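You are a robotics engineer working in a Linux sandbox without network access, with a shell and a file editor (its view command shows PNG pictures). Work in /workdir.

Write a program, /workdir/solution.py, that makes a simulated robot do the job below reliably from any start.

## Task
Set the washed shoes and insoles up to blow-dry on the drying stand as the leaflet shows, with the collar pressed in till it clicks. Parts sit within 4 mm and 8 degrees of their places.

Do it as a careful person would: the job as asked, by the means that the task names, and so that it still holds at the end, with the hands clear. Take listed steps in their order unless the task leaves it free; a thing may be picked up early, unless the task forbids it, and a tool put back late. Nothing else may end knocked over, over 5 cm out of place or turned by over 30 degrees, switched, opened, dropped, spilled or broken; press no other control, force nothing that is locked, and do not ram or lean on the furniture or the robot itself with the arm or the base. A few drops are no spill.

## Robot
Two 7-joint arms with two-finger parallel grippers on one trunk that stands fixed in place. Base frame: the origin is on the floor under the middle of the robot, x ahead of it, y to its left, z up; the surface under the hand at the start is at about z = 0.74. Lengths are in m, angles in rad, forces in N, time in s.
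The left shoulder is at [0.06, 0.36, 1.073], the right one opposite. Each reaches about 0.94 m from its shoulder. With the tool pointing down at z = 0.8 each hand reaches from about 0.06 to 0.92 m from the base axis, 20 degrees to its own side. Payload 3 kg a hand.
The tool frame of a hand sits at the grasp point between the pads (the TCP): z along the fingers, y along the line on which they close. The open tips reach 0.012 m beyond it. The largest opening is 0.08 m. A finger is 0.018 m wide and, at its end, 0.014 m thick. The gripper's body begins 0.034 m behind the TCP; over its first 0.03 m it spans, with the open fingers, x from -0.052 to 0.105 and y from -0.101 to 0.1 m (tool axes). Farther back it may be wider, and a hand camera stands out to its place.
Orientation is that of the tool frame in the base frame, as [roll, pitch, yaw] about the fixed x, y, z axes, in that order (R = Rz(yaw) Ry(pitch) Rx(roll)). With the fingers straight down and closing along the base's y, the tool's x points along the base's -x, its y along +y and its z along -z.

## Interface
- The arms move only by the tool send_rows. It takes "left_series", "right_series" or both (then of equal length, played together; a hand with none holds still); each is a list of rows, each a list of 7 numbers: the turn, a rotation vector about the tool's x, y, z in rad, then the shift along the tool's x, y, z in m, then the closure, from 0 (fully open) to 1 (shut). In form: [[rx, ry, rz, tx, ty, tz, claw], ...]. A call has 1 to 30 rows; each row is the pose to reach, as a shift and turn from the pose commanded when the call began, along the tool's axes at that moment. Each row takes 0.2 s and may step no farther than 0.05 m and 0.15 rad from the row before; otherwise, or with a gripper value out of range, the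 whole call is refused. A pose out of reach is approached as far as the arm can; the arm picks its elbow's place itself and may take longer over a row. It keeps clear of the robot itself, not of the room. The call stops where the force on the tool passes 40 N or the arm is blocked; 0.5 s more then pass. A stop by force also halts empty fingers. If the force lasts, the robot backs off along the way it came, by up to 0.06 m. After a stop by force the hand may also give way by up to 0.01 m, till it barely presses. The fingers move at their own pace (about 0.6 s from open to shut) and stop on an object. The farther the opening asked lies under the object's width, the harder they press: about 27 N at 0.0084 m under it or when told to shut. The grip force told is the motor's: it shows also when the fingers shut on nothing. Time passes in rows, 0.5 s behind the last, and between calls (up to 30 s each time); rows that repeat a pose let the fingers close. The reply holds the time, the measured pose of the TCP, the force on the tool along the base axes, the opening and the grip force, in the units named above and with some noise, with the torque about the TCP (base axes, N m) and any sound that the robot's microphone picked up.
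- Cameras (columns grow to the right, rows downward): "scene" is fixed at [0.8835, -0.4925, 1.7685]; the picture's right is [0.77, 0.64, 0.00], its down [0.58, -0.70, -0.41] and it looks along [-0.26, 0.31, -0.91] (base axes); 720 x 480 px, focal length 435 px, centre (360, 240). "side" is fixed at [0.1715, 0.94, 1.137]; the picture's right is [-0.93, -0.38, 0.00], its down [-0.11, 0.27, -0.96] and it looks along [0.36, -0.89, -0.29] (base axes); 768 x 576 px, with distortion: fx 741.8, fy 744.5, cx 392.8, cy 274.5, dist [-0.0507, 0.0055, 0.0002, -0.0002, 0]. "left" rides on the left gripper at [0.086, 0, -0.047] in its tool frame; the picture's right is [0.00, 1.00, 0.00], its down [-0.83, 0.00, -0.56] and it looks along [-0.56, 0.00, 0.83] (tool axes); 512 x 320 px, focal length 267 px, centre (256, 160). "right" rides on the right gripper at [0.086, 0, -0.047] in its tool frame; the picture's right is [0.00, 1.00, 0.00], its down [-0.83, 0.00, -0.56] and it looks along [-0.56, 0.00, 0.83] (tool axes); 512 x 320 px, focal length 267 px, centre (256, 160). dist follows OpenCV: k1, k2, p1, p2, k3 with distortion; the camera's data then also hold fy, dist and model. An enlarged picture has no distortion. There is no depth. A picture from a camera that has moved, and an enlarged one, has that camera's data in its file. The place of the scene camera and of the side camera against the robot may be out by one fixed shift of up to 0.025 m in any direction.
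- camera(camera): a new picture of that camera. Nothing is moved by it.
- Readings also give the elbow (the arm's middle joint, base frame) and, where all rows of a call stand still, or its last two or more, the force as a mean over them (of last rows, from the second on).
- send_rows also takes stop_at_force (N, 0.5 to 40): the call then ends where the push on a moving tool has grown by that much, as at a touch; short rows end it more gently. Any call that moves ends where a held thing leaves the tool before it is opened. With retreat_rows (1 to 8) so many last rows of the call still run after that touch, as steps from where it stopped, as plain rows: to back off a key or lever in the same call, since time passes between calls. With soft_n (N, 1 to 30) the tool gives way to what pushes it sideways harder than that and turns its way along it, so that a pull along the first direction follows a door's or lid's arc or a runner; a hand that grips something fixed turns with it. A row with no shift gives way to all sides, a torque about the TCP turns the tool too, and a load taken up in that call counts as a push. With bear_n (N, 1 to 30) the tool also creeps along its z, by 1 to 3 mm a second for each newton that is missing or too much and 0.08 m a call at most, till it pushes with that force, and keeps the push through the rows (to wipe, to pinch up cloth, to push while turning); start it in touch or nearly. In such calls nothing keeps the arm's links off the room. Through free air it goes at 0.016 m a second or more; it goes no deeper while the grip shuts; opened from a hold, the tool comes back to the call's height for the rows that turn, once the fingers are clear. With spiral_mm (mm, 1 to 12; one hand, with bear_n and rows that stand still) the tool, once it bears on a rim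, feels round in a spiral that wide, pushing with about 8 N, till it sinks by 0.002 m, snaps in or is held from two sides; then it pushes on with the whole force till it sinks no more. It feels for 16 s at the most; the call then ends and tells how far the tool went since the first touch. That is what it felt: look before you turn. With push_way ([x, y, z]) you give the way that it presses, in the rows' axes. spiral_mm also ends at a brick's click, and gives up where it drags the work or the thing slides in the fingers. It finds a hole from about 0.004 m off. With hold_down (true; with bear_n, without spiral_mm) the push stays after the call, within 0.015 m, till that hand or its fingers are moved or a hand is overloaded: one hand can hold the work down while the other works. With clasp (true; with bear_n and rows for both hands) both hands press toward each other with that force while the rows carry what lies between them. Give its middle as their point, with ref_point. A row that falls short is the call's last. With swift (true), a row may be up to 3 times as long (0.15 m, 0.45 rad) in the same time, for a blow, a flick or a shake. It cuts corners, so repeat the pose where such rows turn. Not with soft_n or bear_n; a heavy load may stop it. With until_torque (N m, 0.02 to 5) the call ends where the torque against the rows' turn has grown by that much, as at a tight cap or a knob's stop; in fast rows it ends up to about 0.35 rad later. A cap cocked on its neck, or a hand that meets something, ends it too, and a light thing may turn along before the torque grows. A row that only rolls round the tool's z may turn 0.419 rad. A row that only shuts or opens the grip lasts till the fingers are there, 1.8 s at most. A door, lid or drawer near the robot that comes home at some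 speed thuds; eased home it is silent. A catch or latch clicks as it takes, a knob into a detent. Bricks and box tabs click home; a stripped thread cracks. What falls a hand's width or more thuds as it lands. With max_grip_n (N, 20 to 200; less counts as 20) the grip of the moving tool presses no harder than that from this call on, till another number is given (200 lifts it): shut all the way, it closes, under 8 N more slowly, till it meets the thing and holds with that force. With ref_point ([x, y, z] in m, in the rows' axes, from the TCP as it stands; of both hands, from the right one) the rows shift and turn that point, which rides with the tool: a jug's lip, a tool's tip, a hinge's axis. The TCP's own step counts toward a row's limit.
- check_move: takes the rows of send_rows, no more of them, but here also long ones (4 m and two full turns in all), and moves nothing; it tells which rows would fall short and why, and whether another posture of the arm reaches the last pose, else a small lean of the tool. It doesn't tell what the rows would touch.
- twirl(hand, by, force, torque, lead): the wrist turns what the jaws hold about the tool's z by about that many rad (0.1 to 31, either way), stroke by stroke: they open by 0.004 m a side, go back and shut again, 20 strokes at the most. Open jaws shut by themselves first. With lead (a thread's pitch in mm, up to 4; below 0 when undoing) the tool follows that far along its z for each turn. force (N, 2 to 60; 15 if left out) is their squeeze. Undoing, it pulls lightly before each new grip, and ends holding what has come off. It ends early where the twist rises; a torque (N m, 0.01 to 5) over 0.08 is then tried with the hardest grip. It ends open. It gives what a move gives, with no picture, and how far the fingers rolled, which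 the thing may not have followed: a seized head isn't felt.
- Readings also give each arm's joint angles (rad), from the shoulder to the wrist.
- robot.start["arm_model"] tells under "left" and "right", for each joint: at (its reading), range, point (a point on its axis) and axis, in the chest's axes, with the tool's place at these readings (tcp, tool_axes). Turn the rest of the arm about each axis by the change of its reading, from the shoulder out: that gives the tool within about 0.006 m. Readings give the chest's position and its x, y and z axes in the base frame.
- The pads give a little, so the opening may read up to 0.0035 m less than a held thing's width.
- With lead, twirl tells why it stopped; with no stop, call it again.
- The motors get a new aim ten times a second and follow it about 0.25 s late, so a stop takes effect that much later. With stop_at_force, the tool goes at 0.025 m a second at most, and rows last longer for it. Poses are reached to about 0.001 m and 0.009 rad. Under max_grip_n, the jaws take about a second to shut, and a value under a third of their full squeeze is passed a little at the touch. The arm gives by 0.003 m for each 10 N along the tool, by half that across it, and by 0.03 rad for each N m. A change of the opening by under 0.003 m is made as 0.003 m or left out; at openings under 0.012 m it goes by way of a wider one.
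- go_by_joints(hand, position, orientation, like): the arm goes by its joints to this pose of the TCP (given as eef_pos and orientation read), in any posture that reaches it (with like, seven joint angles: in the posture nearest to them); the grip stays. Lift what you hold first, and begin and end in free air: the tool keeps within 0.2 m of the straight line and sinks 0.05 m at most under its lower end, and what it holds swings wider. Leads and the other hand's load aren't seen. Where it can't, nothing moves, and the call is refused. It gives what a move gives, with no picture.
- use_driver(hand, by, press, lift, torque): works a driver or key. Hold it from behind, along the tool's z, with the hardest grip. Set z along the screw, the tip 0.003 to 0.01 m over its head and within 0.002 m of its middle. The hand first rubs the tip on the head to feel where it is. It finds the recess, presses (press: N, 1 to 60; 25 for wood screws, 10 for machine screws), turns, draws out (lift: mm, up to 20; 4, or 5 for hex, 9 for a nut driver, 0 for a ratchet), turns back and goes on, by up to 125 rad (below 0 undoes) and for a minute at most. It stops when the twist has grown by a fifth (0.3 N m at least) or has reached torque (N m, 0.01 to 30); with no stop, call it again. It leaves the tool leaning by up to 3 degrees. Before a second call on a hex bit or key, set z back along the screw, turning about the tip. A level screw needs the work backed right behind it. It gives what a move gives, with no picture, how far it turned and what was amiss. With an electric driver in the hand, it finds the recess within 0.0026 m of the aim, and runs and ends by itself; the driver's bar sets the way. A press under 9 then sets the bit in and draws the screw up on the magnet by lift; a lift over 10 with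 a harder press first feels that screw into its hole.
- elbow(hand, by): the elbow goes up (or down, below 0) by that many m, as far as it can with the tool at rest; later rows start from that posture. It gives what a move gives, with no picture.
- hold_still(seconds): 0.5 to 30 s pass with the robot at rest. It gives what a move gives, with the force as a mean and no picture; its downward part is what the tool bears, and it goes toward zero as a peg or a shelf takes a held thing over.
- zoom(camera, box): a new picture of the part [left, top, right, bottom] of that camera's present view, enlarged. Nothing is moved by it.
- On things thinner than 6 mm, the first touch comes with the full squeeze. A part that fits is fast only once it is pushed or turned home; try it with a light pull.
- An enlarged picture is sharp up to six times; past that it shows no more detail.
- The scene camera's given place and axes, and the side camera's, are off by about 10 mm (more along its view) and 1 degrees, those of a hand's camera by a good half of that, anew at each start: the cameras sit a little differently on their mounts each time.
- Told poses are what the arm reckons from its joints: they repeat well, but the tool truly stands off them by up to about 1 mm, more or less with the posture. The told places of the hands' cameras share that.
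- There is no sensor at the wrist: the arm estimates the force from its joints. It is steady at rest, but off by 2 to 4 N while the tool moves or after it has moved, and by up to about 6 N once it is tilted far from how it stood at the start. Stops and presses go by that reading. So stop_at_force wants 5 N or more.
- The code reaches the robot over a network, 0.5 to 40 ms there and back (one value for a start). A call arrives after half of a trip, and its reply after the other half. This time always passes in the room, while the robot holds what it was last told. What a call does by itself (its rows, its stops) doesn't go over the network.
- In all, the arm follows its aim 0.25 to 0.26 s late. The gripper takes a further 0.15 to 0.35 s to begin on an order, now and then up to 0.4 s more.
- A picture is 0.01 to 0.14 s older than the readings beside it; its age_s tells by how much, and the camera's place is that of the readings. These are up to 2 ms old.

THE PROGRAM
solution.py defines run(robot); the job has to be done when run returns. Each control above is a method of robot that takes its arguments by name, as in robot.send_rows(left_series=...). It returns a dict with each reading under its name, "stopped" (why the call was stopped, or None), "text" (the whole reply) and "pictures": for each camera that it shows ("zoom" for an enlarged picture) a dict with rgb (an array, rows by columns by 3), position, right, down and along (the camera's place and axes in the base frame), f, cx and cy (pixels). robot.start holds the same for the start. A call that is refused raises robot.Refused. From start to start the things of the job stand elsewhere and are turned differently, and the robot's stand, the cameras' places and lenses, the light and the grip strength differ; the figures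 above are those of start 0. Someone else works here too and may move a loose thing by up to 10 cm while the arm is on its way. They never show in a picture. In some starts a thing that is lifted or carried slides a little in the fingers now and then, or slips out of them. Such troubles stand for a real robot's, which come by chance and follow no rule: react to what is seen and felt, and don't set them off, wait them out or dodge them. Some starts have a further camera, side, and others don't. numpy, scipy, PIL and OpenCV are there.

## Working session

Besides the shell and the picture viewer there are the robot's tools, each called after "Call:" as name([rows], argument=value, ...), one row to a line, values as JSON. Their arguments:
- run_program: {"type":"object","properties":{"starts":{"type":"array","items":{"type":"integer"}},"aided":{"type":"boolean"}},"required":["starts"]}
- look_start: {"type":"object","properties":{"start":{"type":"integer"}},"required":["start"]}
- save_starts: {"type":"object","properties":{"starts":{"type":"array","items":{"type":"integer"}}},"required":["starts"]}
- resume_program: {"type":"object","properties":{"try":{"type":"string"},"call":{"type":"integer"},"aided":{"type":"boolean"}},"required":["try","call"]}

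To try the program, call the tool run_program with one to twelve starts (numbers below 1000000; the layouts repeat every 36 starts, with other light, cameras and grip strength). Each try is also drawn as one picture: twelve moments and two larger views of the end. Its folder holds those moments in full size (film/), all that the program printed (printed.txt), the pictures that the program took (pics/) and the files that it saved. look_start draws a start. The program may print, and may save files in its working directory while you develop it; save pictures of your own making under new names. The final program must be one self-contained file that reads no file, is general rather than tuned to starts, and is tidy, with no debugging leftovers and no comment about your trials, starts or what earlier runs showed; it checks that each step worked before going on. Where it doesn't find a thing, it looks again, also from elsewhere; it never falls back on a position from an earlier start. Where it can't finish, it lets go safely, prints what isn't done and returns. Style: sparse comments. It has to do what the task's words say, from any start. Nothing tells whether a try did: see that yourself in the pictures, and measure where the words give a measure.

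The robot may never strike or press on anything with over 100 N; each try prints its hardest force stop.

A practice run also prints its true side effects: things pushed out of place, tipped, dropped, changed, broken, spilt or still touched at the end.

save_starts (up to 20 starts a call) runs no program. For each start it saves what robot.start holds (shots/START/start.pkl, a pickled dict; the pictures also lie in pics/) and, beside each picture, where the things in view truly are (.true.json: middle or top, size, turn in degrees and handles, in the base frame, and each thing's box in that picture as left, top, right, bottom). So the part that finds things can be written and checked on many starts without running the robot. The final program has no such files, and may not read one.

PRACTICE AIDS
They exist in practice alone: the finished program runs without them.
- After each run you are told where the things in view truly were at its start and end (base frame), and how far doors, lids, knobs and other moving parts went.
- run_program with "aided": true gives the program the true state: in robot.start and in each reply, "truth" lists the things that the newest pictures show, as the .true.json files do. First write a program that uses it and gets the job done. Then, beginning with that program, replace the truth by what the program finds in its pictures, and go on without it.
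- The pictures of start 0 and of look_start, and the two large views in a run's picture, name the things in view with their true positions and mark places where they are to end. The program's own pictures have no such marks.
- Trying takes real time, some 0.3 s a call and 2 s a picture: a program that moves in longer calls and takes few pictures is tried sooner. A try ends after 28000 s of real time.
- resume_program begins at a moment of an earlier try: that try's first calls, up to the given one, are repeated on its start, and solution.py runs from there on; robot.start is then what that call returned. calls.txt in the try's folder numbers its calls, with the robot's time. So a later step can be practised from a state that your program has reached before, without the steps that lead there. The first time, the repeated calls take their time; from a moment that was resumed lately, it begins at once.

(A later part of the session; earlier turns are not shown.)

```bash
cd /workdir; cat src/e_find.py src/z_dev.py
```

```text
# ---------------------------------------------------------------- finding things

# Per colour letter: log red/green, log blue/green and log brightness against the grey table, then their spreads.
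PALETTE = {'w': (0, 0, 0, 0.025, 0.025, 0.45), 'c': (0.045, -0.05, 0.2, 0.02, 0.025, 0.4),
           'k': (-0.02, 0.01, -1.1, 0.06, 0.05, 0.45), 'n': (-0.08, 0.1, -1, 0.04, 0.04, 0.4),
           'f': (-0.05, 0.07, -0.3, 0.025, 0.025, 0.3), 't': (-0.19, 0.04, -0.3, 0.05, 0.025, 0.5),
           'b': (-0.22, 0.2, -0.35, 0.05, 0.04, 0.5), 'g': (-0.42, -0.19, -0.7, 0.15, 0.06, 0.4),
           'l': (-0.31, -0.95, -0.45, 0.09, 0.35, 0.5), 'y': (0.28, -1.1, -0.5, 0.06, 0.3, 0.4),
           'o': (0.77, -0.75, -0.75, 0.22, 0.28, 0.6), 'd': (0.24, -0.33, -0.35, 0.05, 0.1, 0.5),
           'p': (0.19, 0.03, 0.15, 0.045, 0.04, 0.5)}
LETTERS = {letter: k for k, letter in enumerate(PALETTE)} | {'m': 0, 'h': 11}
RANDOM = np.random.default_rng(1)


def first(pair):
    return pair[0]


def white_of(views):
    logs = np.log(np.vstack([view.rgb[::4, ::4].reshape(-1, 3) for view in views]) + 4.0)
    return np.median(logs - logs.mean(1, keepdims=True), 0) + np.median(logs)


def colours_of(view):
    """For each colour letter, how much each pixel belongs to it; grey counts for more where it shows edges."""
    if view.colours is None:
        r, g, b = (np.log(cv2.GaussianBlur(view.rgb.astype(np.float32), (0, 0), 0.8) + 4)
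                   - view.arm.white.astype(np.float32)).transpose(2, 0, 1)
        features = r - g, b - g, (r + g + b) / 3
        odds = np.array([(1 + sum(((f - m) / s) ** 2 for f, m, s in zip(features, row, row[3:])) / 12) ** -7.5
                         / np.prod(row[3:]) ** 0.5 for row in PALETTE.values()], np.float32)
        odds /= odds.sum(0) + 1e-3
        slope = np.hypot(*np.gradient(view.smooth.mean(2)))
        busy = np.clip(cv2.GaussianBlur(np.minimum(slope, 0.25), (0, 0), view.f / 120) * 10 - 0.55, 0, 1)
        odds[LETTERS['n']] += odds[2] * np.clip(-2 * features[2] - 2, 0, 0.9)
        grey, square = odds[:3].sum(0), np.ones((int(view.f / 14),) * 2)
        odds[:3] = ((grey - odds[2] * (1 - busy)) * (0.4 + 0.6 * busy),
                    cv2.morphologyEx(np.minimum(1.3 * odds[1] + 0.4 * odds[0], 1) * busy, cv2.MORPH_CLOSE, square),
                    np.maximum(odds[2], grey * np.clip(2 * cv2.morphologyEx(features[2], cv2.MORPH_BLACKHAT, square)
                                                       - 0.3, 0, 1)))
        view.colours = (odds * 255).astype(np.uint8)
    return view.colours


def cover(view, mesh, T):
    """The pixels that the mesh covers, with a small margin."""
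    mask = np.zeros(view.rgb.shape[:2], np.uint8)
    corners = apply(T, mesh.triangles)
    pixels = view.project(corners[(apply(inv(view.T), corners)[..., 2] > 10).all(1)])[0]
    for triangle in pixels[(pixels.max(1) > 0).all(1) & (pixels.min(1) < view.size).all(1)]:
        cv2.fillConvexPoly(mask, triangle.astype(np.int32), 1)
    return cv2.dilate(mask, np.ones((5, 5))) > 0


def table_edges(views):
    """Where the grey top ends at the front and on the left, or None where the views don't tell."""
    def edge(steps, points):
        grey, seen = 0, 0
        for view in views:
            pixels, inside = view.project(points)
            inside &= (pixels[..., 1] < 225) | (abs(pixels[..., 0] - view.centre[0]) < 60)
            grey += (inside * (sample(view.smooth, pixels)[..., 2] ** 2 > 0.5 * np.exp(view.arm.white[2]))
                     * (sample(colours_of(view)[0], pixels) > 70)).sum(1)
            seen += inside.sum(1)
        ends = np.flatnonzero((seen > 10) & (grey < 0.35 * seen))
        return steps[ends[0]] if len(ends) else None

    xs, ys = np.arange(400, 100, -5.0), np.arange(540, 850, 5.0)
    return (edge(xs, np.array([[(x, y, 0) for y in range(100, 560, 8)] for x in xs])),
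            edge(ys, np.array([[(x, y, 0) for x in range(400, 1000, 8)] for y in ys])))


class Clues:
    """The colours in some views, as far as the things already known don't account for them."""

    def __init__(self, views, known):
        self.views, self.known = views, []
        self.maps = [np.pad(colours_of(view) / np.float32(127.5) - 1, ((0, 0), (1, 1), (1, 1))) for view in views]
        for view, maps in zip(views, self.maps):
            maps[LETTERS['d'], maps[LETTERS['n']] > -0.3] = 0
            for mesh, T in view.hands:
                maps[:, 1:-1, 1:-1][:, cover(view, mesh, T)] = 0
        for thing in known:
            self.add(thing)

    def add(self, thing):
        self.known.append(thing)
        letters = PALETTE if thing.kind is LEAFLET else {'w', 'c', *thing.mesh.colours}
        own = [LETTERS[letter] for letter in letters]
        for view, maps in zip(self.views, self.maps):
            mask = cover(view, thing.mesh, thing.T)
            values = np.maximum(maps[:, rows + 1, columns + 1], 0)
            values[LETTERS['n']] *= 'k' not in letters or values[LETTERS['k']] == 0
            values[own] = 0
            maps[:, rows + 1, columns + 1] = values
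            fringe = np.pad(cv2.dilate(mask.astype(np.uint8), np.ones((9, 9))), 1) > 0
            maps[0, fringe] = np.minimum(maps[0, fringe], 0)

    def agreement(self, kind, poses, unseen=0.15, count=None):
        """How well the colours agree with each pose, from -1 to 1; unseen is the weight of spots that don't show."""
        spots, normals, letters = (part[:count] for part in kind.marks)
        total, weight = 0, 0.1 * len(spots)
        for view, maps in zip(self.views, self.maps):
            local = (inv(view.T) @ poses).astype(np.float32)
            points = local[:, :3, :3] @ spots.T + local[:, :3, 3:]
            depth = np.maximum(points[:, 2], 40)
            facing = np.maximum(-np.einsum('nik,nik->nk', local[:, :3, :3] @ normals.T, points), 0) * 350 / depth ** 2
            u, v = (np.clip(points[:, k] * view.f / depth + view.centre[k] + 1, 0, view.size[k] + 1).astype(int)
                    for k in (0, 1))
            values = maps[[LETTERS[letter] for letter in letters], v, u] * (points[:, 2] > 40)
            total += (values * np.minimum(facing, 2)).sum(1)
            weight += (np.where(values == 0, unseen, 1) * np.minimum(facing, 2)).sum(1)
        return total / weight

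    def guesses(self, kind, cue, turns, near):
        """Poses on the table that each put a spot of the cue colour on a pixel of that colour."""
        rays = []
        for view, maps in zip(self.views, self.maps):
            pixels = np.argwhere(maps[LETTERS[cue]] > 0.4)[:, ::-1] - 0.5
            ways = np.c_[(pixels - view.centre) / view.f, np.ones(len(pixels))] @ view.T[:3, :3].T
            ways = -ways[ways[:, 2] < -0.3] / ways[ways[:, 2] < -0.3, 2:]
            rays.append(np.c_[view.T[:3, 3] + ways * view.T[2, 3], -ways])
        rays = np.vstack(rays)
        rays = rays[near(rays[:, :3] + 25 * rays[:, 3:])]
        if not len(rays):
            return turns[:0]
        rays = RANDOM.choice(rays, len(turns))
        spots, _, letters = kind.marks
        spots, share = spots[letters == cue], RANDOM.random((len(turns), 1))
        spots = share * RANDOM.choice(spots, len(turns)) + (1 - share) * spots.mean(0)
        spots = np.einsum('nij,nj->ni', turns[:, :3, :3], spots)
        poses = turns.copy()
        poses[:, :3, 3] = rays[:, :3] + rays[:, 3:] * (spots[:, 2:] + turns[:, 2:3, 3]) - spots
        return poses

    def climb(self, kind, poses, free):
        """Improves the most promising poses at random; returns the best ones with their agreement."""
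        scores = np.concatenate([self.agreement(kind, poses[k:k + 1000], 0.6, 150) for k in range(0, len(poses), 1000)])
        centre = shift(*kind.mesh.centre)
        freedom = np.array([1, 1, 0.6 * free, free, free, float(kind is not LEAFLET)])
        freedom *= np.repeat([kind.mesh.radius, 1.3], 3)
        for keep, size in ((70, 0.2), (50, 0.15), (40, 0.1), (30, 0.07), (20, 0.05), (14, 0.03),
                           (14, 0.02)):
            for _ in range(1 + 2 * free):
                best = np.argsort(-scores)
                cells = np.c_[poses[best, :2, 3] / 2 / size / freedom[0], poses[best, :3, 2] / 0.5,
                              poses[best, :3, 0] / 0.5 * (not kind.round)].round()
                best = best[np.sort(np.unique(cells, axis=0, return_index=True)[1])[:keep]]
                steps = RANDOM.normal(size=(len(best), 12, 6)) * size * freedom
                steps[:, 0] = 0
                trials = np.repeat(poses[best, None] @ centre, 12, 1).reshape(-1, 4, 4)
                trials[:, :3, :3] = Rotation.from_rotvec(steps.reshape(-1, 6)[:, 3:]).as_matrix() @ trials[:, :3, :3]
                trials[:, :3, 3] += steps.reshape(-1, 6)[:, :3]
                trials = trials @ inv(centre)
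                trials[:, 2, 3] += free * np.maximum(-kind.mesh.lowest(trials), 0)
                results = self.agreement(kind, trials, 0.6, 6000 // keep + 80).reshape(-1, 12)
                poses, scores = trials[results.argmax(1) + 12 * np.arange(len(best))], results.max(1)
        return poses[np.argsort(-scores)], -np.sort(-scores)

    def best_views(self, thing):
        def worth(view):
            return view.project(apply(thing.T, thing.kind.marks[0]))[1].mean() / length(view.T[:3, 3] - thing.middle)
        return sorted(self.views, key=worth)[-4:]

    def choose(self, kind, poses, free=False):
        """The thing, at one of the poses or near it, that fits best by colour and edges, and how well it does."""
        choice, tried = (-1, None), []
        if len(poses):
            poses, scores = self.climb(kind, poses, free)
            for T in poses[scores > 0.4 * scores[0]]:
                if len(tried) < 6 and all(kind.differ(T, other) for other in tried):
                    tried.append(T)
                    choice = max(choice, self.refine(Thing(kind, T), free), key=first)
        if choice[1]:
            choice = max(choice, *[self.refine(Thing(kind, choice[1].T @ T), free) for T in kind.alike], key=first)
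        return choice

    def refine(self, thing, free=False):
        views = self.best_views(thing)
        for reaches in ((9, 6, 4, 3), (4, 2.5, 2, 1.5)):
            found = fit(thing, views, self.known, reaches, LOOSE if free else thing.spread)
        if any(other.kind is thing.kind and length(other.middle - thing.middle) < 20 for other in self.known):
            return -1, thing
        return found + self.agreement(thing.kind, thing.T[None])[0], thing

    def search(self, kind, near, fallen=False):
        """Looks for a thing that rests as it usually does or, if fallen, in any way at all."""
        if fallen:
            turns = np.tile(np.eye(4), (12000, 1, 1))
            turns[:, :3, :3] = Rotation.from_quat(RANDOM.normal(size=(len(turns), 4))).as_matrix()
            turns[:, 2, 3] = RANDOM.choice([0, 0, 0, 12, 42], len(turns)) - kind.mesh.lowest(turns)
        else:
            yaws = [-90] if kind is LEAFLET else range(0, 360, 5)
            turns = RANDOM.choice([turn(z=yaw) @ rest for yaw in yaws for rest in kind.rests], 2500)
        cue = 'w' if fallen and kind is JOINER else kind.cue
        return self.choose(kind, self.guesses(kind, cue, turns, near), fallen)

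    def racked(self, rack, slots):
        """The insoles that stand in these slots of the rack, each with how well it fits."""
        def attempt(ends):
            pair = [Thing(INSOLE, rack.T @ shift(0, y, 10) @ turn(z=end)) for y, end in zip(slots, ends)]
            for reaches in ((6, 4, 3), (3, 2, 1.5)):
                found = [fit(thing, self.best_views(thing), self.known + [t for t in pair if t is not thing], reaches,
                             (4, 0.5, 0, 0.1, 0, 0.02)) for thing in pair]
            return [(share + self.agreement(INSOLE, thing.T[None])[0], thing) for share, thing in zip(found, pair)]

        return max(map(attempt, itertools.product((0, 180), repeat=len(slots))), key=lambda a: sum(c[0] for c in a))


# ---------------------------------------------------------------- development only
import pickle, time, traceback
np.set_printoptions(suppress=True, precision=2, linewidth=200)
NAMES = {'drying stand': STAND, 'leaflet': LEAFLET, 'wooden insole holder': RACK, 'wooden dryer holder': HOLDER,
         'washed green shoe': SHOE, 'washed insole': INSOLE, 'pipe joiner': JOINER, 'air spout': SPOUT,
         'scent cartridge': CARTRIDGE, 'dryer collar': COLLAR, 'travel hair dryer': DRYER}
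FUMBLE = []
DEV = dict(n=0, t=0, truth={}, views=[])
LOG = open('log.txt', 'w') if __name__ != 'solution' else None
def log(*a): print('[%d %.0fs]' % (DEV['n'], DEV['t']), *a, file=LOG, flush=True)
def six(T):
    return np.r_[T[:3, 3], Rotation.from_matrix(T[:3, :3]).as_euler('xyz', degrees=True)].round(1)
def truth_of(thing):
    c = [(np.array(t['centre']) * 1000 - TABLE, t) for t in DEV.get('now') or [] if NAMES.get(t['name']) is thing.kind]
    if not c: return ''
    p, t = min(c, key=lambda c: length(c[0] - thing.middle))
    return 'truth-est %s tilt %s/%.0f' % (((p - thing.middle) @ thing.T[:3, :3]).round(1), t['tilt'], np.degrees(np.arccos(min(1, thing.T[2, 2]))))
class Spy:
    def __init__(s, robot):
        s.robot, s.start, s.Refused = robot, robot.start, robot.Refused
        s.note(robot.start)
    def note(s, r):
        DEV['t'] = r.get('time', DEV['t'])
        if r.get('truth') and r.get('pictures'):
            job = DEV.get('job')
            for t in r['truth']:
                c = np.array(t['centre']) * 1000 - TABLE
                mine = [length(th.middle - c) for th in job.all(NAMES.get(t['name']))] if job else []
                key = (t['name'], tuple(c.round(-1)))
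                if mine and min(mine) > 8 and key not in DEV['truth']:
                    DEV['truth'][key] = 1; log('TRUTH off', t['name'], round(min(mine), 1), c, t['yaw'], t['tilt'])
            DEV['now'] = r['truth']; DEV.setdefault('alltruth', []).extend(r['truth'])
    def __getattr__(s, name):
        def call(**kw):
            DEV['n'] += 1
            r = getattr(s.robot, name)(**kw)
            s.note(r)
            opts = {k: v for k, v in kw.items() if 'series' not in k}
            if name == 'send_rows':
                side = 'left' if 'left_series' in kw else 'right'
                snd = [l for l in r['text'].split('\n') if 'sound' in l.lower() or 'heard' in l.lower()]
                if 'spiral_mm' in kw: log('  SPIRAL', [l for l in r['text'].split('\n') if not l.startswith(('left', 'right', 'time', 'chest', 'truth'))][:4])
                if r['stopped'] or 'bear_n' in kw or snd:
                    log('  rows', {k: v for k, v in opts.items() if k != 'push_way'}, 'F', np.array(r[side + '_contact_force']), 'gap', r[side + '_finger_gap'], 'STOP', (r['stopped'] or '').replace('the force on the tool changed by as much as was asked; the commanded pose now lies on the row', 'FORCE#').split('#')[0][:250], snd)
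                if not r['stopped'] and 'short' in r['text']: log('  SHORT', [l[:300] for l in r['text'].split('\n') if 'short' in l])
                if False:
                    DEV['shown'] = 1; log({k: v for k, v in r.items() if k not in ('truth', 'pictures', 'arm_model') and 'left' not in k and 'right' not in k and k != 'text'}); log(r['text'][:300])
            if name == 'go_by_joints': log('  unwind', kw['hand'], r['stopped'])
            return r
        return call
_fit = fit
def fit(thing, views, others, reaches, spread, frame=None):
    before = thing.T.copy()
    q = _fit(thing, views, others, reaches, spread, frame)
    if reaches is not NARROWING: return q
    quiet = frame is not None and (thing.kind is INSOLE and spread[0] == 9 or any(a.held is thing and a.seen is not None for a in DEV['job'].arms.values()))
    if quiet and q < DEV.get(('q', DEV['n']), 0): return q
    DEV['q', DEV['n']] = q
    if frame is None: log(' fit', thing.kind.name, len(views), 'q %.2f' % q, six(thing.T), 'moved %.1f %.1f' % apart(before, thing.T))
    elif not quiet: log(' grip', thing.kind.name, 'q %.2f' % q, 'delta', six(inv(frame) @ thing.T @ inv(before) @ frame))
    if len(views) == 1:
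        v = views[0]; im = cv2.convertScaleAbs(v.rgb[..., ::-1], alpha=1.2)
        for u in v.project(v.outline(thing, others)[0])[0]: cv2.circle(im, tuple(int(x) for x in (u - 0.5) * 16), 8, (0, 0, 255), -1, cv2.LINE_AA, 4)
        cv2.imwrite('fit_%03d_%s.jpg' % (DEV['n'], thing.kind.name[:6].strip()), im)
    return q
_cal = calibrate
def calibrate(arms, things, views, reaches):
    t0 = time.process_time(); before = [t.T.copy() for t in things]
    _cal(arms, things, views, reaches)
    log('mounts', {a.side: np.r_[a.mount[:3, 3], np.degrees(untwist(a.mount)[3:])] for a in arms}, 'cpu %.1f' % (time.process_time() - t0))
    for t, b in zip(things, before):
      if max(apart(b, t.T)) > 2.5: log('   ', t.kind.name, six(t.T), 'moved %.1f %.1f' % apart(b, t.T))
_pic = Arm.picture
def picture(s, *a):
    v = _pic(s, *a); job = DEV['job']
    DEV['views'].append(dict(n=DEV['n'], side=s.side, T=s.T, gap=s.gap, mount=s.mount, white=s.white, f=v.f, cx=v.centre[0], cy=v.centre[1],
                             png=cv2.imencode('.png', v.rgb)[1].tobytes(), truth=DEV.get('now'),
                             things=[(t.kind.name, t.T.copy(), t is s.held) for t in job.things]))
    return v
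Arm.picture = picture
_init = Job.__init__
def init(s, robot):
    _init(s, robot); DEV['job'] = s
Job.__init__ = init
_open = Arm.open
def open_(s, o):
    _open(s, o); log('  open', s.side, round(o, 1), '-> gap', round(s.gap, 1), 'F', s.force, 'q', s.joints)
Arm.open = open_
_take = Job.take
def take(s, arm, thing, where, grasp, opening):
    log('TAKE', arm.side, thing.kind.name, 'grasp', six(grasp.T @ DOWN), 'opening', opening, 'tool', six(where @ grasp.T @ DOWN))
    return _take(s, arm, thing, where, grasp, opening)
Job.take = take
_put = Job.put
def put(s, arm, stop, where, opening):
    log('PUT', six(where), 'tool', six(where @ arm.grip @ DOWN), 'F', arm.force)
    th = arm.held
    if th.kind.name in FUMBLE and stop.seat in SEATS:
        FUMBLE.remove(th.kind.name); rng = np.random.default_rng(int(1e3 * abs(th.T[0, 3])))
        s.lift(arm); room = s.room(th)
        for k in range(300):
            spot = np.r_[th.middle[:2] + rng.uniform() * (s.stand.middle - th.middle)[:2] + rng.normal(size=2) * (30 + k / 2), 0]
            R = twist(np.r_[0, 0, 0, unit(np.r_[rng.normal(size=2), 0]) * np.radians(rng.uniform(35, 70))]) @ pose(th.T[:3, :3], 0)
            R[:3, 3] = spot - R[:3, :3] @ th.mesh.centre; R[2, 3] += 45 - th.mesh.lowest(R)
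            if s.table.holds(spot, 110) and room.to_things([spot + 15 * UP], 200) > th.mesh.radius + 10 and room.toll(arm.side, R @ arm.grip, 80, 80) < 3 and strain(arm.side, R @ arm.grip) < 3: break
        s.go(arm, R @ arm.grip); arm.held = None; arm.open(80); arm.line(arm.T @ shift(z=-60))
        raise Slip('FUMBLED ' + th.kind.name, th)
    _put(s, arm, stop, where, opening)
Job.put = put
_run = run
def run(robot):
    t0 = time.time()
    try: _run(Spy(robot))
    except Exception: log(traceback.format_exc()); print(traceback.format_exc()[-120:])
    if 'truth' in robot.start:
        T = {}
        for t in robot.camera(camera='scene')['truth'] + DEV.get('now', []): T.setdefault((t['name'], tuple(t['centre'])), t)
        T = list(T.values()); st = [t for t in T if NAMES[t['name']] is STAND]; out = []
        if st:
            B = shift(*(np.array(st[0]['centre']) * 1000 - TABLE - (0, 0, 21))) @ turn(z=st[0]['yaw'])
            for seat in SEATS:
                H = B @ seat.local; want = apply(H, seat.kind.mesh.centre)
                c = [(length(np.array(t['centre']) * 1000 - TABLE - want), k) for k, t in enumerate(T) if NAMES[t['name']] is seat.kind]
                if c:
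                    d, k = min(c); t = T[k]; n = 180 if seat.kind is CARTRIDGE else 360
                    dy = 0 if seat.kind.round else (t['yaw'] - st[0]['yaw'] + n / 2) % n - n / 2
                    out.append('%s %.1f/%d/%d' % (seat.kind.name[:3], d, dy, t['tilt']))
                    log('TRUE', seat.kind.name, ((np.array(t['centre']) * 1000 - TABLE - want) @ B[:3, :3]).round(1), dy, t['tilt'])
                else: out.append(seat.kind.name[:3] + ' ?')
        print(' '.join(out)); log('TRUE', ' '.join(out))
    pickle.dump(DEV['views'], open('views.pkl', 'wb'))
    print('real %.0f robot %.0f calls %d' % (time.time() - t0, DEV['t'], DEV['n']))
```

```bash
cd /workdir; cat src/f_plan.py; cat tools/off.py tools/state.py tools/sum.sh; ls runs | tail -12; ls tmp
```

```text
# ---------------------------------------------------------------- planning

SIDES = ('left', 'right')
STANDOFF = 85
PARK = {'left': shift(420, 500, 380) @ turn(z=-90) @ DOWN, 'right': shift(480, -400, 380) @ turn(z=-90) @ DOWN}


def other_side(side):
    return SIDES[side == 'left']


def bulk(side, T):
    """Middles of balls of 62 mm radius that fill the arm from the hand to the elbow."""
    _, wrist, elbow, _ = posture(side, T)
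    return np.vstack([apply(T, [(0, 0, -155), (0, 0, -207)]), np.linspace(wrist, elbow, 6)])


class Table:
    """The table fills a corner of the room: walls stand at its back and on its right.

    Until its edges are measured the walls count as near, and all below the height `clear` counts as taken.
    """
    DEPTH, WIDTH = 830, 1280

    def __init__(self):
        self.front, self.back, self.right, self.left, self.clear = 200, 1000, -510, 780, 265

    def measure(self, views):
        front, left = table_edges(views)
        if front is not None:
            self.front, self.back = front, front + self.DEPTH
        if left is not None:
            self.right, self.left = left - self.WIDTH, left

    def holds(self, points, margin=25):
        x, y = points[..., 0], points[..., 1]
        return (abs(2 * x - self.front - self.back) < self.back - self.front - 2 * margin) & (
            abs(2 * y - self.right - self.left) < self.left - self.right - 2 * margin)


class Room:
    """What the hand, the wrist and a carried thing have to keep clear of."""

    def __init__(self, things, table, setbacks, hands=None):
        """setbacks lists the tool poses that have led to trouble, each with its hand.

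        hands gives the pose and opening of each hand as an obstacle to the other; by default they are parked.
        """
        self.table, self.setbacks = table, setbacks
        self.parts = [(t.middle, t.mesh.radius, apply(t.T, t.mesh.cloud)) for t in things]
        self.tree = cKDTree(np.vstack([[(0, 0, -1e3)], *[part[2] for part in self.parts]]), balanced_tree=False)
        self.hands = hands or {side: (PARK[side], WIDE) for side in SIDES}
        self.balls = {side: bulk(side, T) for side, (T, _) in self.hands.items()}

    def to_other_arm(self, side, T, opening, balls):
        others, (there, width) = self.balls[other_side(side)], self.hands[other_side(side)]
        gap = min(cdist(balls, others).min() - 160, cdist(apply(T, hand_corners(opening)), others).min() - 62,
                  cdist(apply(there, hand_corners(width)), balls).min() - 62)
        if length(T[:3, 3] - there[:3, 3]) < 330:
            gap = min(gap, hand_gap(apply(inv(T) @ there, hand_mesh(round(width)).cloud[::3]), opening))
        return gap

    def to_walls(self, points):
        table = self.table
        return min(table.back - points[:, 0].max(), points[:, 1].min() - table.right, points[:, 2].min() - table.clear)

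    def to_things(self, points, limit=30):
        return min(limit, self.tree.query(points, distance_upper_bound=limit)[0].min())

    def gap(self, side, T, opening, load=None):
        """The least clearance, up to 30 mm, with the tool at T; load holds points in the tool frame."""
        balls = bulk(side, T)
        gap = min(self.to_walls(apply(T, hand_corners(opening))), self.to_walls(balls[2:]) - 62,
                  self.to_things(balls[2:], 92) - 62, balls[-1, 1] - self.table.right - 105,
                  self.to_other_arm(side, T, opening, balls))
        back, middle = inv(T), apply(T, (0, 0, -130))
        for centre, radius, points in self.parts:
            if gap > -5 and length(centre - middle) < radius + 215:
                gap = min(gap, hand_gap(apply(back, points), opening))
        if load is not None:
            points = apply(T, load)
            gap = min(gap, self.to_walls(points), self.to_things(points))
        return gap

    def route(self, arm, goal):
        """The lowest clear way of the hand to the goal."""
        side, start, opening = arm.side, arm.T, max(arm.opening, arm.gap)
        load = apply(inv(arm.grip), arm.held.mesh.cloud[::3]) if arm.held else None
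        leave, arrive = (min(15, self.gap(side, T, opening, load)) - 2 for T in (start, goal))

        def raised(T, height, inward):
            back = unit((SHOULDER[side] - T[:3, 3]) * (1, 1, 0))
            return shift(*(inward * back + max(height - T[2, 3], 0) * UP)) @ T

        def shortfall(legs, bound):
            worst = 0
            for poses, need in legs:
                if not np.isfinite(strain(side, np.array(poses))).all():
                    worst = max(worst, 3)
                if (posture(side, np.array(poses))[3] > 718).any():
                    worst = max(worst, 12)
                for T in poses:
                    if worst >= bound:
                        return worst
                    worst = max(worst, need - self.gap(side, T, opening, load))
            return worst

        ways = []
        if max(np.divide(apart(start, goal), (60, 20))) < 1:
            ways.append([(between(start, goal, 15, 6), min(leave, arrive))])
        exits = [start] if arm.held or leave > 12 else [start @ shift(z=-60), start]
        low = min(start[2, 3], goal[2, 3])
        for rise, inward in sorted(itertools.product((0, 25, 50, 80, 120, 170, 240), (0, 50, 120)), key=sum):
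            for out in exits:
                a, b = raised(out, low + rise, inward), raised(goal, low + rise, inward)
                ways.append([(between(start, out, 15, 6) + between(out, a, 22, 6), leave), (sweep(side, a, b), 22),
                             (between(b, goal, 22, 6), arrive)])
        best, least = None, 18
        for legs in ways:
            missing = shortfall(legs, least)
            if missing < least:
                best, least = [T for poses, _ in legs for T in poses], missing
            if least <= 0:
                break
        if best is None:
            raise Mishap(f'no clear way for the {side} hand')
        return best

    def doubt(self, side, T):
        """The cost of the tool poses' likeness to those that have led to trouble."""
        return sum(7 * np.exp(-(length((T - bad)[..., :3, 3]) / 60) ** 2 - ((T - bad)[..., :3, :3] ** 2).sum((-2, -1)) / 0.3)
                   for hand, bad in self.setbacks if hand == side)

    def toll(self, side, T, opening, closed):
        """The cost of the tight spots when the hand comes to T along its fingers and lifts from there."""
        ways = [(T @ shift(z=-back), opening) for back in (0, 20, 50, STANDOFF)]
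        ways += [(shift(z=rise) @ T, closed) for rise in (25, 55)]
        strains, gap = strain(side, np.array([way[0] for way in ways])), 30
        for where, width in ways:
            gap = min(gap, self.gap(side, where, width))
            if gap < 0.6 or np.isinf(strains).any():
                return np.inf
        return excess(11, gap, 3) + strains.max() - strains[0] + self.doubt(side, T)

    def viewpoint(self, side, target, distance, heading=None, slopes=(32, 44, 56), rate=None):
        """An easy and clear tool pose from which the hand's camera looks at the target, and its cost.

        rate, if given, tells what a tool pose adds to the cost.
        """
        tries = list(itertools.product(range(0, 360, 15), slopes, (1, 1.2, 1.5)))
        poses = np.array([turn(y=slope - 55.8, z=yaw) @ DOWN for yaw, slope, _ in tries])
        for T, (_, _, far) in zip(poses, tries):
            T[:3, 3] = target - apply(T @ CAMERA, (0, 0, far * distance))
        yaws, slopes, fars = np.transpose(tries)
        costs = strain(side, poses) + self.doubt(side, poses) + 8 * (fars - 1) + (slopes - slopes.min()) / 24
        if heading is not None:
            costs += (wrap(np.radians(yaws - heading)) / 0.3) ** 2
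        for k in np.flatnonzero(np.isfinite(costs)) if rate else ():
            costs[k] += rate(poses[k])
        for k in np.argsort(costs):
            if np.isfinite(costs[k]) and self.gap(side, poses[k], WIDE) > 25:
                return costs[k], poses[k]
        return np.inf, None


class Stop:
    """A place where a thing can be taken up or put down, as the poses that it may have there and their costs.

    After rate, costs holds a lower bound for each pose, hand and grasp; check makes the best of them exact.
    """

    def __init__(self, kind, poses, costs=0, seat=None, base=None):
        self.kind, self.seat, self.base = kind, seat, base
        self.poses = (np.array(poses)[:, None] @ kind.twins).reshape(-1, 4, 4)
        self.extra = np.repeat(np.zeros(len(poses)) + costs, len(kind.twins))

    def rate(self, holds):
        tools = self.poses[:, None] @ np.array([g.T for g in holds])
        fine = (tools[..., 2, :3] @ hand_corners(60).T).min(-1) + tools[..., 2, 3] > 1
        fine &= [not (g.spare and self.seat) for g in holds]
        self.holds, self.checked = holds, {}
        self.costs = np.full((len(self.poses), 2, len(holds)), np.inf)
        for k, side in enumerate(SIDES):
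            self.costs[:, k][fine] = strain(side, tools[fine])
        self.costs += self.extra[:, None, None]

    def check(self, room, side, g, taking):
        """Adds the clearance to the cost of the best pose for this hand and grasp; False if that was done before."""
        k = self.costs[:, side, g].argmin()
        if (k, side, g) in self.checked:
            return False
        grasp = self.holds[g]
        T, narrow = self.poses[k] @ grasp.T, grasp.width + 7
        toll, opening = room.toll(SIDES[side], T, grasp.opening, grasp.width), grasp.opening
        if toll > 1:
            toll, opening = min((toll, opening), (room.toll(SIDES[side], T, narrow, grasp.width) + 1 + taking, narrow))
        self.costs[k, side, g] += toll
        self.checked[k, side, g] = opening
        return True

    def choice(self, side, g):
        """The thing's pose and the opening of the fingers."""
        k = self.costs[:, side, g].argmin()
        return self.poses[k], self.checked[k, side, g]


class InHand(Stop):
    """Where a chain begins if a hand has the thing already, in the last of the holds."""

    def __init__(self, arm):
        self.side = SIDES.index(arm.side)

    def rate(self, holds):
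        self.costs = np.full((1, 2, len(holds)), np.inf)
        self.costs[0, self.side, -1] = 0

    def check(self, *_):
        return False


class Handover(Stop):
    """Where a chain begins if one hand takes the thing from the source and passes it to the other."""
    TURNS = np.array([turn(z=yaw) @ turn(y=tilt) @ turn(z=spin) @ DOWN for yaw in range(0, 360, 20)
                      for tilt in (20, 40, 60, 80, 95) for spin in range(0, 360, 30)])
    SPOTS = sorted(itertools.product((500,), (0, -120, 120), (200, 300)), key=lambda s: abs(s[1]) + 3 * s[2])

    def __init__(self, kind, source):
        self.kind, self.source = kind, source

    def rate(self, holds):
        self.source.rate(holds)
        self.holds, self.checked = holds, {}
        tools = np.array([g.T for g in holds])
        self.takers = [k for k, g in enumerate(holds) if not g.spare]
        facing = np.einsum('gi,tli->gtl', tools[:, :3, 2], (self.kind.twins[:, None] @ tools[self.takers])[..., :3, 2])
        self.pairs = np.where(facing < 0.3, 22 + 3 * facing, np.inf) + np.array([g.cost for g in holds])[:, None, None]
        self.pairs = np.stack([self.pairs, self.pairs])
        self.costs = np.full((len(self.kind.twins), 2, len(holds)), np.inf)
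        for side in (0, 1):
            self.costs[:, side, self.takers] = self.totals(side).min(0)

    def totals(self, side):
        """The costs by the giver's grasp, the twin and the taker's grasp."""
        return self.source.costs[:, 1 - side].min(0)[:, None, None] + self.pairs[side]

    def best(self, side, g):
        totals = self.totals(side)[..., self.takers.index(g)]
        return np.unravel_index(totals.argmin(), totals.shape)

    def check(self, room, side, g, _):
        pick, twin = self.best(side, g)
        if not self.source.check(room, 1 - side, pick, True):
            if (side, pick, twin, g) in self.checked:
                return False
            cost, self.checked[side, pick, twin, g] = self.meeting(room, side, self.holds[pick], twin, self.holds[g])
            self.pairs[side, pick, twin, self.takers.index(g)] += cost
        self.costs[:, side, self.takers] = self.totals(side).min(0)
        return True

    def meeting(self, room, side, pick, twin, grasp):
        """The cost of passing the thing between these grasps, and the giver's pose for it."""
        giver, taker = SIDES[1 - side], SIDES[side]
        relative, gap = inv(pick.T) @ self.kind.twins[twin] @ grasp.T, 30
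        for own, other in ((0, 0), (0, 25), (25, 0), (0, 55), (55, 0)):
            T = shift(z=other) @ inv(relative) @ shift(z=-own)
            gap = min(gap, hand_gap(apply(T, hand_mesh(round(pick.opening)).cloud[::3]), grasp.opening))
            if gap < 6:
                return np.inf, None
        for spot in self.SPOTS:
            poses = shift(*spot) @ self.TURNS
            ways = [(giver, poses), (giver, poses @ shift(z=-STANDOFF)),
                    (taker, poses @ relative), (taker, poses @ relative @ shift(z=-STANDOFF))]
            costs = sum(strain(arm, T) + excess(T[:, 2, 2], -0.5, 0.4) + room.doubt(arm, T) for arm, T in ways) / 2
            for k in np.argsort(costs)[:25]:
                if np.isfinite(costs[k]) and all(room.gap(arm, T[k], WIDE) > 25 for arm, T in ways) and cdist(
                        bulk(giver, poses[k])[1:], bulk(taker, poses[k] @ relative)[1:]).min() > 230:
                    return costs[k] + excess(16, gap, 3), poses[k]
        return np.inf, None

    def choice(self, side, g):
        """The giver's grasp and pose, and the twin that the taker goes by."""
        pick, twin = self.best(side, g)
        return pick, self.checked[side, pick, twin, g], self.kind.twins[twin]


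def cheapest(room, holds, stops, bound):
    """The best chain of up to three carries from the first stop to the second, as its cost and its carries.

    A carry is (from, to, side, grasp). Clearances are worked out only for chains that look best.
    """
    for stop in stops:
        stop.rate(holds)
    prices = np.tile([12 + g.cost for g in holds], 2)
    least = np.array([stop.costs.min(0).ravel() for stop in stops])
    legs = np.array([(least + row + prices).min(1) for row in least])
    np.fill_diagonal(legs, 0)
    while True:
        onward = legs.copy()
        onward[1:, 0] = np.inf
        totals = onward[0][:, None] + onward + onward[:, 1]
        a, b = np.unravel_index(totals.argmin(), totals.shape)
        if not totals[a, b] < bound:
            return np.inf, []
        chain = list(dict.fromkeys([0, a, b, 1]))
        carries = [(m, n, *divmod((least[m] + least[n] + prices).argmin(), len(holds)))
                   for m, n in zip(chain, chain[1:])]
        for m, side, g in sorted((m, side, g) for *ends, side, g in carries for m in ends):
            if stops[m].check(room, side, g, m == 0):
                least[m] = stops[m].costs.min(0).ravel()
                legs[m] = legs[:, m] = (least + least[m] + prices).min(1)
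                legs[m, m] = 0
                break
        else:
            return totals[a, b], [(stops[m], stops[n], side, g) for m, n, side, g in carries]
import sys; sys.path.insert(0,'/workdir')
import pickle,warnings; warnings.filterwarnings('ignore')
import solution as S
from solution import *
S.log=lambda *a: print(*a)
BYNAME={k.name:k for k in NAMES.values()}
class FArm: pass
def load(run,sel=lambda d:True,mount='last'):
    D=pickle.load(open(f'/workdir/runs/{run}/views.pkl','rb')); arms={}
    for side in SIDES:
        a=arms[side]=FArm(); a.side=side; a.held=None
        ms=[d['mount'] for d in D if d['side']==side]; a.mount=ms[-1] if mount=='last' and ms else np.eye(4)
    for side in SIDES:
        p=arms[side].partner=FArm(); p.T=shift(z=-5000); p.gap=80
    V=[]
    for i,d in enumerate(D):
        d['i']=i
        if not sel(d): continue
        a=arms[d['side']]; a.T=d['T']; a.gap=d['gap']
        v=View(a,dict(rgb=cv2.imdecode(np.frombuffer(d['png'],np.uint8),1),f=d['f'],cx=d['cx'],cy=d['cy'])); v.d=d; V.append(v)
    return arms,V
def things_of(v): return [Thing(BYNAME[n],T.copy()) for n,T,h in v.d['things']]
from tools.off import *
def job_at(run, i=-1):
    D=pickle.load(open(f'/workdir/runs/{run}/views.pkl','rb')); d=D[i]
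    job=Job.__new__(Job); job.things=[Thing(BYNAME[n],T.copy()) for n,T,h in d['things']]
    job.table=Table(); job.table.clear=0
    arms,V=load(run,lambda d:d['i']<4,None)
    locate_fingers(arms['left'],V); arms['left'].white=white_of(V); job.table.measure(V)
    job.arms=arms; job.tries=dict.fromkeys(SEATS,0); job.clicked=True; job.done=set(); job.setbacks=[]
    for a in arms.values(): a.T=PARK[a.side]; a.opening=a.gap=80
    return job
#!/bin/bash
# short summary of runs
for d in /workdir/runs/$1*; do echo "== $(basename $d) $(tail -1 $d/printed.txt)"; grep -E "MISHAP|Error|Stuck|TRUE [a-z]{3} |TRUTH off|thud|unwind" $d/log.txt | cut -c1-${2:-170}; done
021_start2
021_start4
022_start0
023_start0
023_start2
023_start3
023_start4
025_start3
026_start1
026_start11
026_start3
026_start8
a.png
b.png
back.py
c.png
cm.py
col.pkl
col.py
data1.pkl
data1.pkl.cal
det.py
dl.py
dp.py
drift.py
e.py
e1.py
e2.py
e3.py
e4.py
e5.py
e6.py
e7.py
e8.py
exp.py
exp_f.py
fall.py
ff.py
fp.py
fq.py
fq2.py
fq3.py
fs.py
fs2.py
hard.png
hard.py
hard2.py
hard_1_18_car.pkl
hard_1_19_car.pkl
hard_1_26_car.pkl
hard_1_28_car.pkl
hard_1_31_car.pkl
hard_1_34_car.pkl
hard_1_35_dry.pkl
hard_1_36_car.pkl
hard_1_38_car.pkl
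hard_1_38_dry.pkl
hard_1_3_car.pkl
hard_1_3_dry.pkl
hard_1_41_car.pkl
hard_1_48_spo.pkl
hard_1_6_dry.pkl
hard_1_8_car.pkl
hard_2_20_dry.pkl
hard_2_46_car.pkl
ip.py
l0.txt
l2.txt
l3.txt
l4.txt
lf.py
lf2.py
m.jpg
m.png
mos.py
pr.py
rk.py
sc0.png
sc1.png
sc10.png
sc11.png
sc2.png
sc3.png
sc4.png
sc5.png
sc6.png
sc7.png
sc8.png
sc9.png
shoe.npy
shoe.py
shoe2.npy
shoe3.npy
sol_keep.py
sp.py
st.py
sv.py
syn.py
syn1.txt
syn2.txt
t.py
v.py
```

```bash
cd /workdir; for s in 1 3 8; do echo == $s; grep -nE "MISHAP|SHORT|unwind|blocked|FUMB" runs/026_start$s/log.txt | cut -c1-330 | head -30; done; head -5 runs/026_start1/calls.txt
```

```text
== 1
27:[47 98s] MISHAP FUMBLED shoe
34:[59 132s]   SHORT ['left hand out of reach, approached as far as the arm can: row 18 (row 18: joint 2, 7 at its end (1 is at the shoulder); short by 0.003 m and 0.122 rad)']
35:[59 132s] MISHAP the left arm did not get there: out of reach
36:[60 133s]   SHORT ['left hand out of reach, approached as far as the arm can: row 3 (row 3: joint 2, 7 at its end (1 is at the shoulder); short by 0.004 m and 0.122 rad)']
37:[60 133s] MISHAP the left arm did not get there: out of reach
38:[61 134s]   SHORT ['left hand out of reach, approached as far as the arm can: row 3 (row 3: joint 2, 7 at its end (1 is at the shoulder); short by 0.007 m and 0.105 rad)']
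39:[61 134s] MISHAP the left arm did not get there: out of reach
40:[62 136s]   SHORT ['left hand out of reach, approached as far as the arm can: row 3 (row 3: joint 2, 7 at its end (1 is at the shoulder); short by 0.011 m and 0.105 rad)']
41:[62 136s] MISHAP the left arm did not get there: out of reach
42:[63 137s]   SHORT ['left hand out of reach, approached as far as the arm can: row 3 (row 3: joint 2, 7 at its end (1 is at the shoulder); short by 0.016 m and 0.105 rad)']
43:[63 137s] MISHAP the left arm did not get there: out of reach
44:[64 138s]   SHORT ['left hand out of reach, approached as far as the arm can: row 3 (row 3: joint 2, 7 at its end (1 is at the shoulder); short by 0.012 m and 0.122 rad)']
45:[64 138s] MISHAP the left arm did not get there: out of reach
46:[65 139s]   SHORT ['left hand out of reach, approached as far as the arm can: row 3 (row 3: joint 2, 7 at its end (1 is at the shoulder); short by 0.023 m and 0.105 rad)']
47:[65 139s] MISHAP the left arm did not get there: out of reach
48:[66 141s]   SHORT ['left hand out of reach, approached as far as the arm can: row 3 (row 3: joint 2, 7 at its end (1 is at the shoulder); short by 0.031 m and 0.105 rad)']
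49:[66 141s] MISHAP the left arm did not get there: out of reach
50:[67 142s]   SHORT ['left hand out of reach, approached as far as the arm can: row 3 (row 3: joint 2, 7 at its end (1 is at the shoulder); short by 0.016 m and 0.105 rad)']
51:[67 142s] MISHAP the left arm did not get there: out of reach
52:[68 143s]   SHORT ['left hand out of reach, approached as far as the arm can: row 3 (row 3: joint 2, 7 at its end (1 is at the shoulder); short by 0.024 m and 0.122 rad)']
53:[68 143s] MISHAP the left arm did not get there: out of reach
54:[69 145s]   SHORT ['left hand out of reach, approached as far as the arm can: row 3 (row 3: joint 2, 7 at its end (1 is at the shoulder); short by 0.012 m and 0.122 rad)']
== 3
29:[45 93s] MISHAP the shoe slipped out of the fingers
88:[129 211s] MISHAP FUMBLED insole
114:[175 280s] MISHAP there is no way to bring the insole to its place
116:[184 306s]   SHORT ['right hand out of reach, approached as far as the arm can: row 17 (row 17: joint 2, 7 at its end (1 is at the shoulder); short by 0.002 m and 0.07 rad)']
117:[184 306s] MISHAP the right arm did not get there: out of reach
118:[185 308s]   SHORT ['right hand out of reach, approached as far as the arm can: row 3 (row 3: joint 2, 7 at its end (1 is at the shoulder); short by 0.006 m and 0.105 rad)']
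119:[185 308s] MISHAP the right arm did not get there: out of reach
120:[186 309s]   SHORT ['right hand out of reach, approached as far as the arm can: row 3 (row 3: joint 2, 7 at its end (1 is at the shoulder); short by 0.012 m and 0.105 rad)']
121:[186 309s] MISHAP the right arm did not get there: out of reach
122:[187 310s]   SHORT ['right hand out of reach, approached as far as the arm can: row 3 (row 3: joint 2, 7 at its end (1 is at the shoulder); short by 0.019 m and 0.105 rad)']
123:[187 310s] MISHAP the right arm did not get there: out of reach
124:[188 311s]   SHORT ['right hand out of reach, approached as far as the arm can: row 3 (row 3: joint 2, 7 at its end (1 is at the shoulder); short by 0.028 m and 0.122 rad)']
125:[188 311s] MISHAP the right arm did not get there: out of reach
126:[189 314s]   rows {} F [0.3 0.  1.9] gap 0.08 STOP stopped in row 9 (right hand): the arm was blocked (upper arm on something outside); the commanded pose is now the measured one []
127:[189 314s] MISHAP the right arm did not get there: stopped in row 9 (right hand): the arm was blocked (upper arm on something outside); the commanded pose is now the measured one
128:[190 316s]   SHORT ['right hand out of reach, approached as far as the arm can: row 3 (row 3: joint 2, 7 at its end (1 is at the shoulder); short by 0.008 m and 0.052 rad)']
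129:[190 316s] MISHAP the right arm did not get there: out of reach
130:[191 317s]   SHORT ['right hand out of reach, approached as far as the arm can: row 3 (row 3: joint 2, 7 at its end (1 is at the shoulder); short by 0.025 m and 0.017 rad)']
131:[191 317s] MISHAP the right arm did not get there: out of reach
132:[192 319s]   SHORT ['right hand out of reach, approached as far as the arm can: row 3 (row 3: joint 2, 7 at its end (1 is at the shoulder); short by 0.017 m and 0.122 rad)']
133:[192 319s] MISHAP the right arm did not get there: out of reach
134:[193 320s]   SHORT ['right hand out of reach, approached as far as the arm can: row 3 (row 3: joint 2, 7 at its end (1 is at the shoulder); short by 0.028 m and 0.017 rad)']
135:[193 320s] MISHAP the right arm did not get there: out of reach
136:[194 322s]   rows {} F [-1.7 -0.6  1.2] gap 0.08 STOP stopped in row 4 (right hand): the arm was blocked (upper arm on something outside); the commanded pose is now the measured one []
== 8
29:[47 93s] MISHAP FUMBLED shoe
89:[133 217s] MISHAP FUMBLED insole
119:[178 286s] MISHAP there is no way to bring the insole to its place
124:[189 324s]   unwind left None
145:[240 416s] MISHAP there is no way to bring the insole to its place
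154:[276 508s] MISHAP there is no way to bring the insole to its place
155:[282 528s]   unwind left None
163:[313 607s] MISHAP there is no way to bring the insole to its place
164:[319 626s]   unwind left None
171:[326 641s] MISHAP there is no way to bring the insole to its place
172:[332 658s]   unwind left None
179:[340 676s] MISHAP there is no way to bring the insole to its place
185:[353 704s] MISHAP there is no way to bring the insole to its place
186:[359 720s]   unwind left None
220:[419 824s]   unwind right None
228:[434 846s] MISHAP FUMBLED joiner
230:[440 860s]   unwind left None
296:[535 1002s] MISHAP FUMBLED spout
313:[557 1057s] MISHAP the spout is not where it was
385:[655 1218s] MISHAP FUMBLED cartridge
429:[701 1307s]   unwind left None
431:[702 1312s]   rows {} F [-0.5  1.7  1.1] gap 0.074 STOP stopped in row 18 (right hand): the arm was blocked; the commanded pose is now the measured one []
432:[702 1312s] MISHAP the right arm did not get there: stopped in row 18 (right hand): the arm was blocked; the commanded pose is now the measured one
433:[707 1322s]   rows {} F [-1.2  2.1  0.7] gap 0.0799 STOP stopped in row 11 (right hand): the arm was blocked (forearm on something outside); the commanded pose is now the measured one []
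434:[707 1322s] MISHAP the right arm did not get there: stopped in row 11 (right hand): the arm was blocked (forearm on something outside); the commanded pose is now the measured one
445:[726 1350s]   rows {} F [-0.8  1.6 -0.7] gap 0.054 STOP stopped in row 9 (right hand): the arm was blocked (forearm on something outside); the commanded pose is now the measured one []
446:[726 1350s] MISHAP the right arm did not get there: stopped in row 9 (right hand): the arm was blocked (forearm on something outside); the commanded pose is now the measured one
1 3.8 s send_rows
2 6.8 s send_rows
3 6.8 s camera
4 10.3 s send_rows
5 10.3 s camera
```

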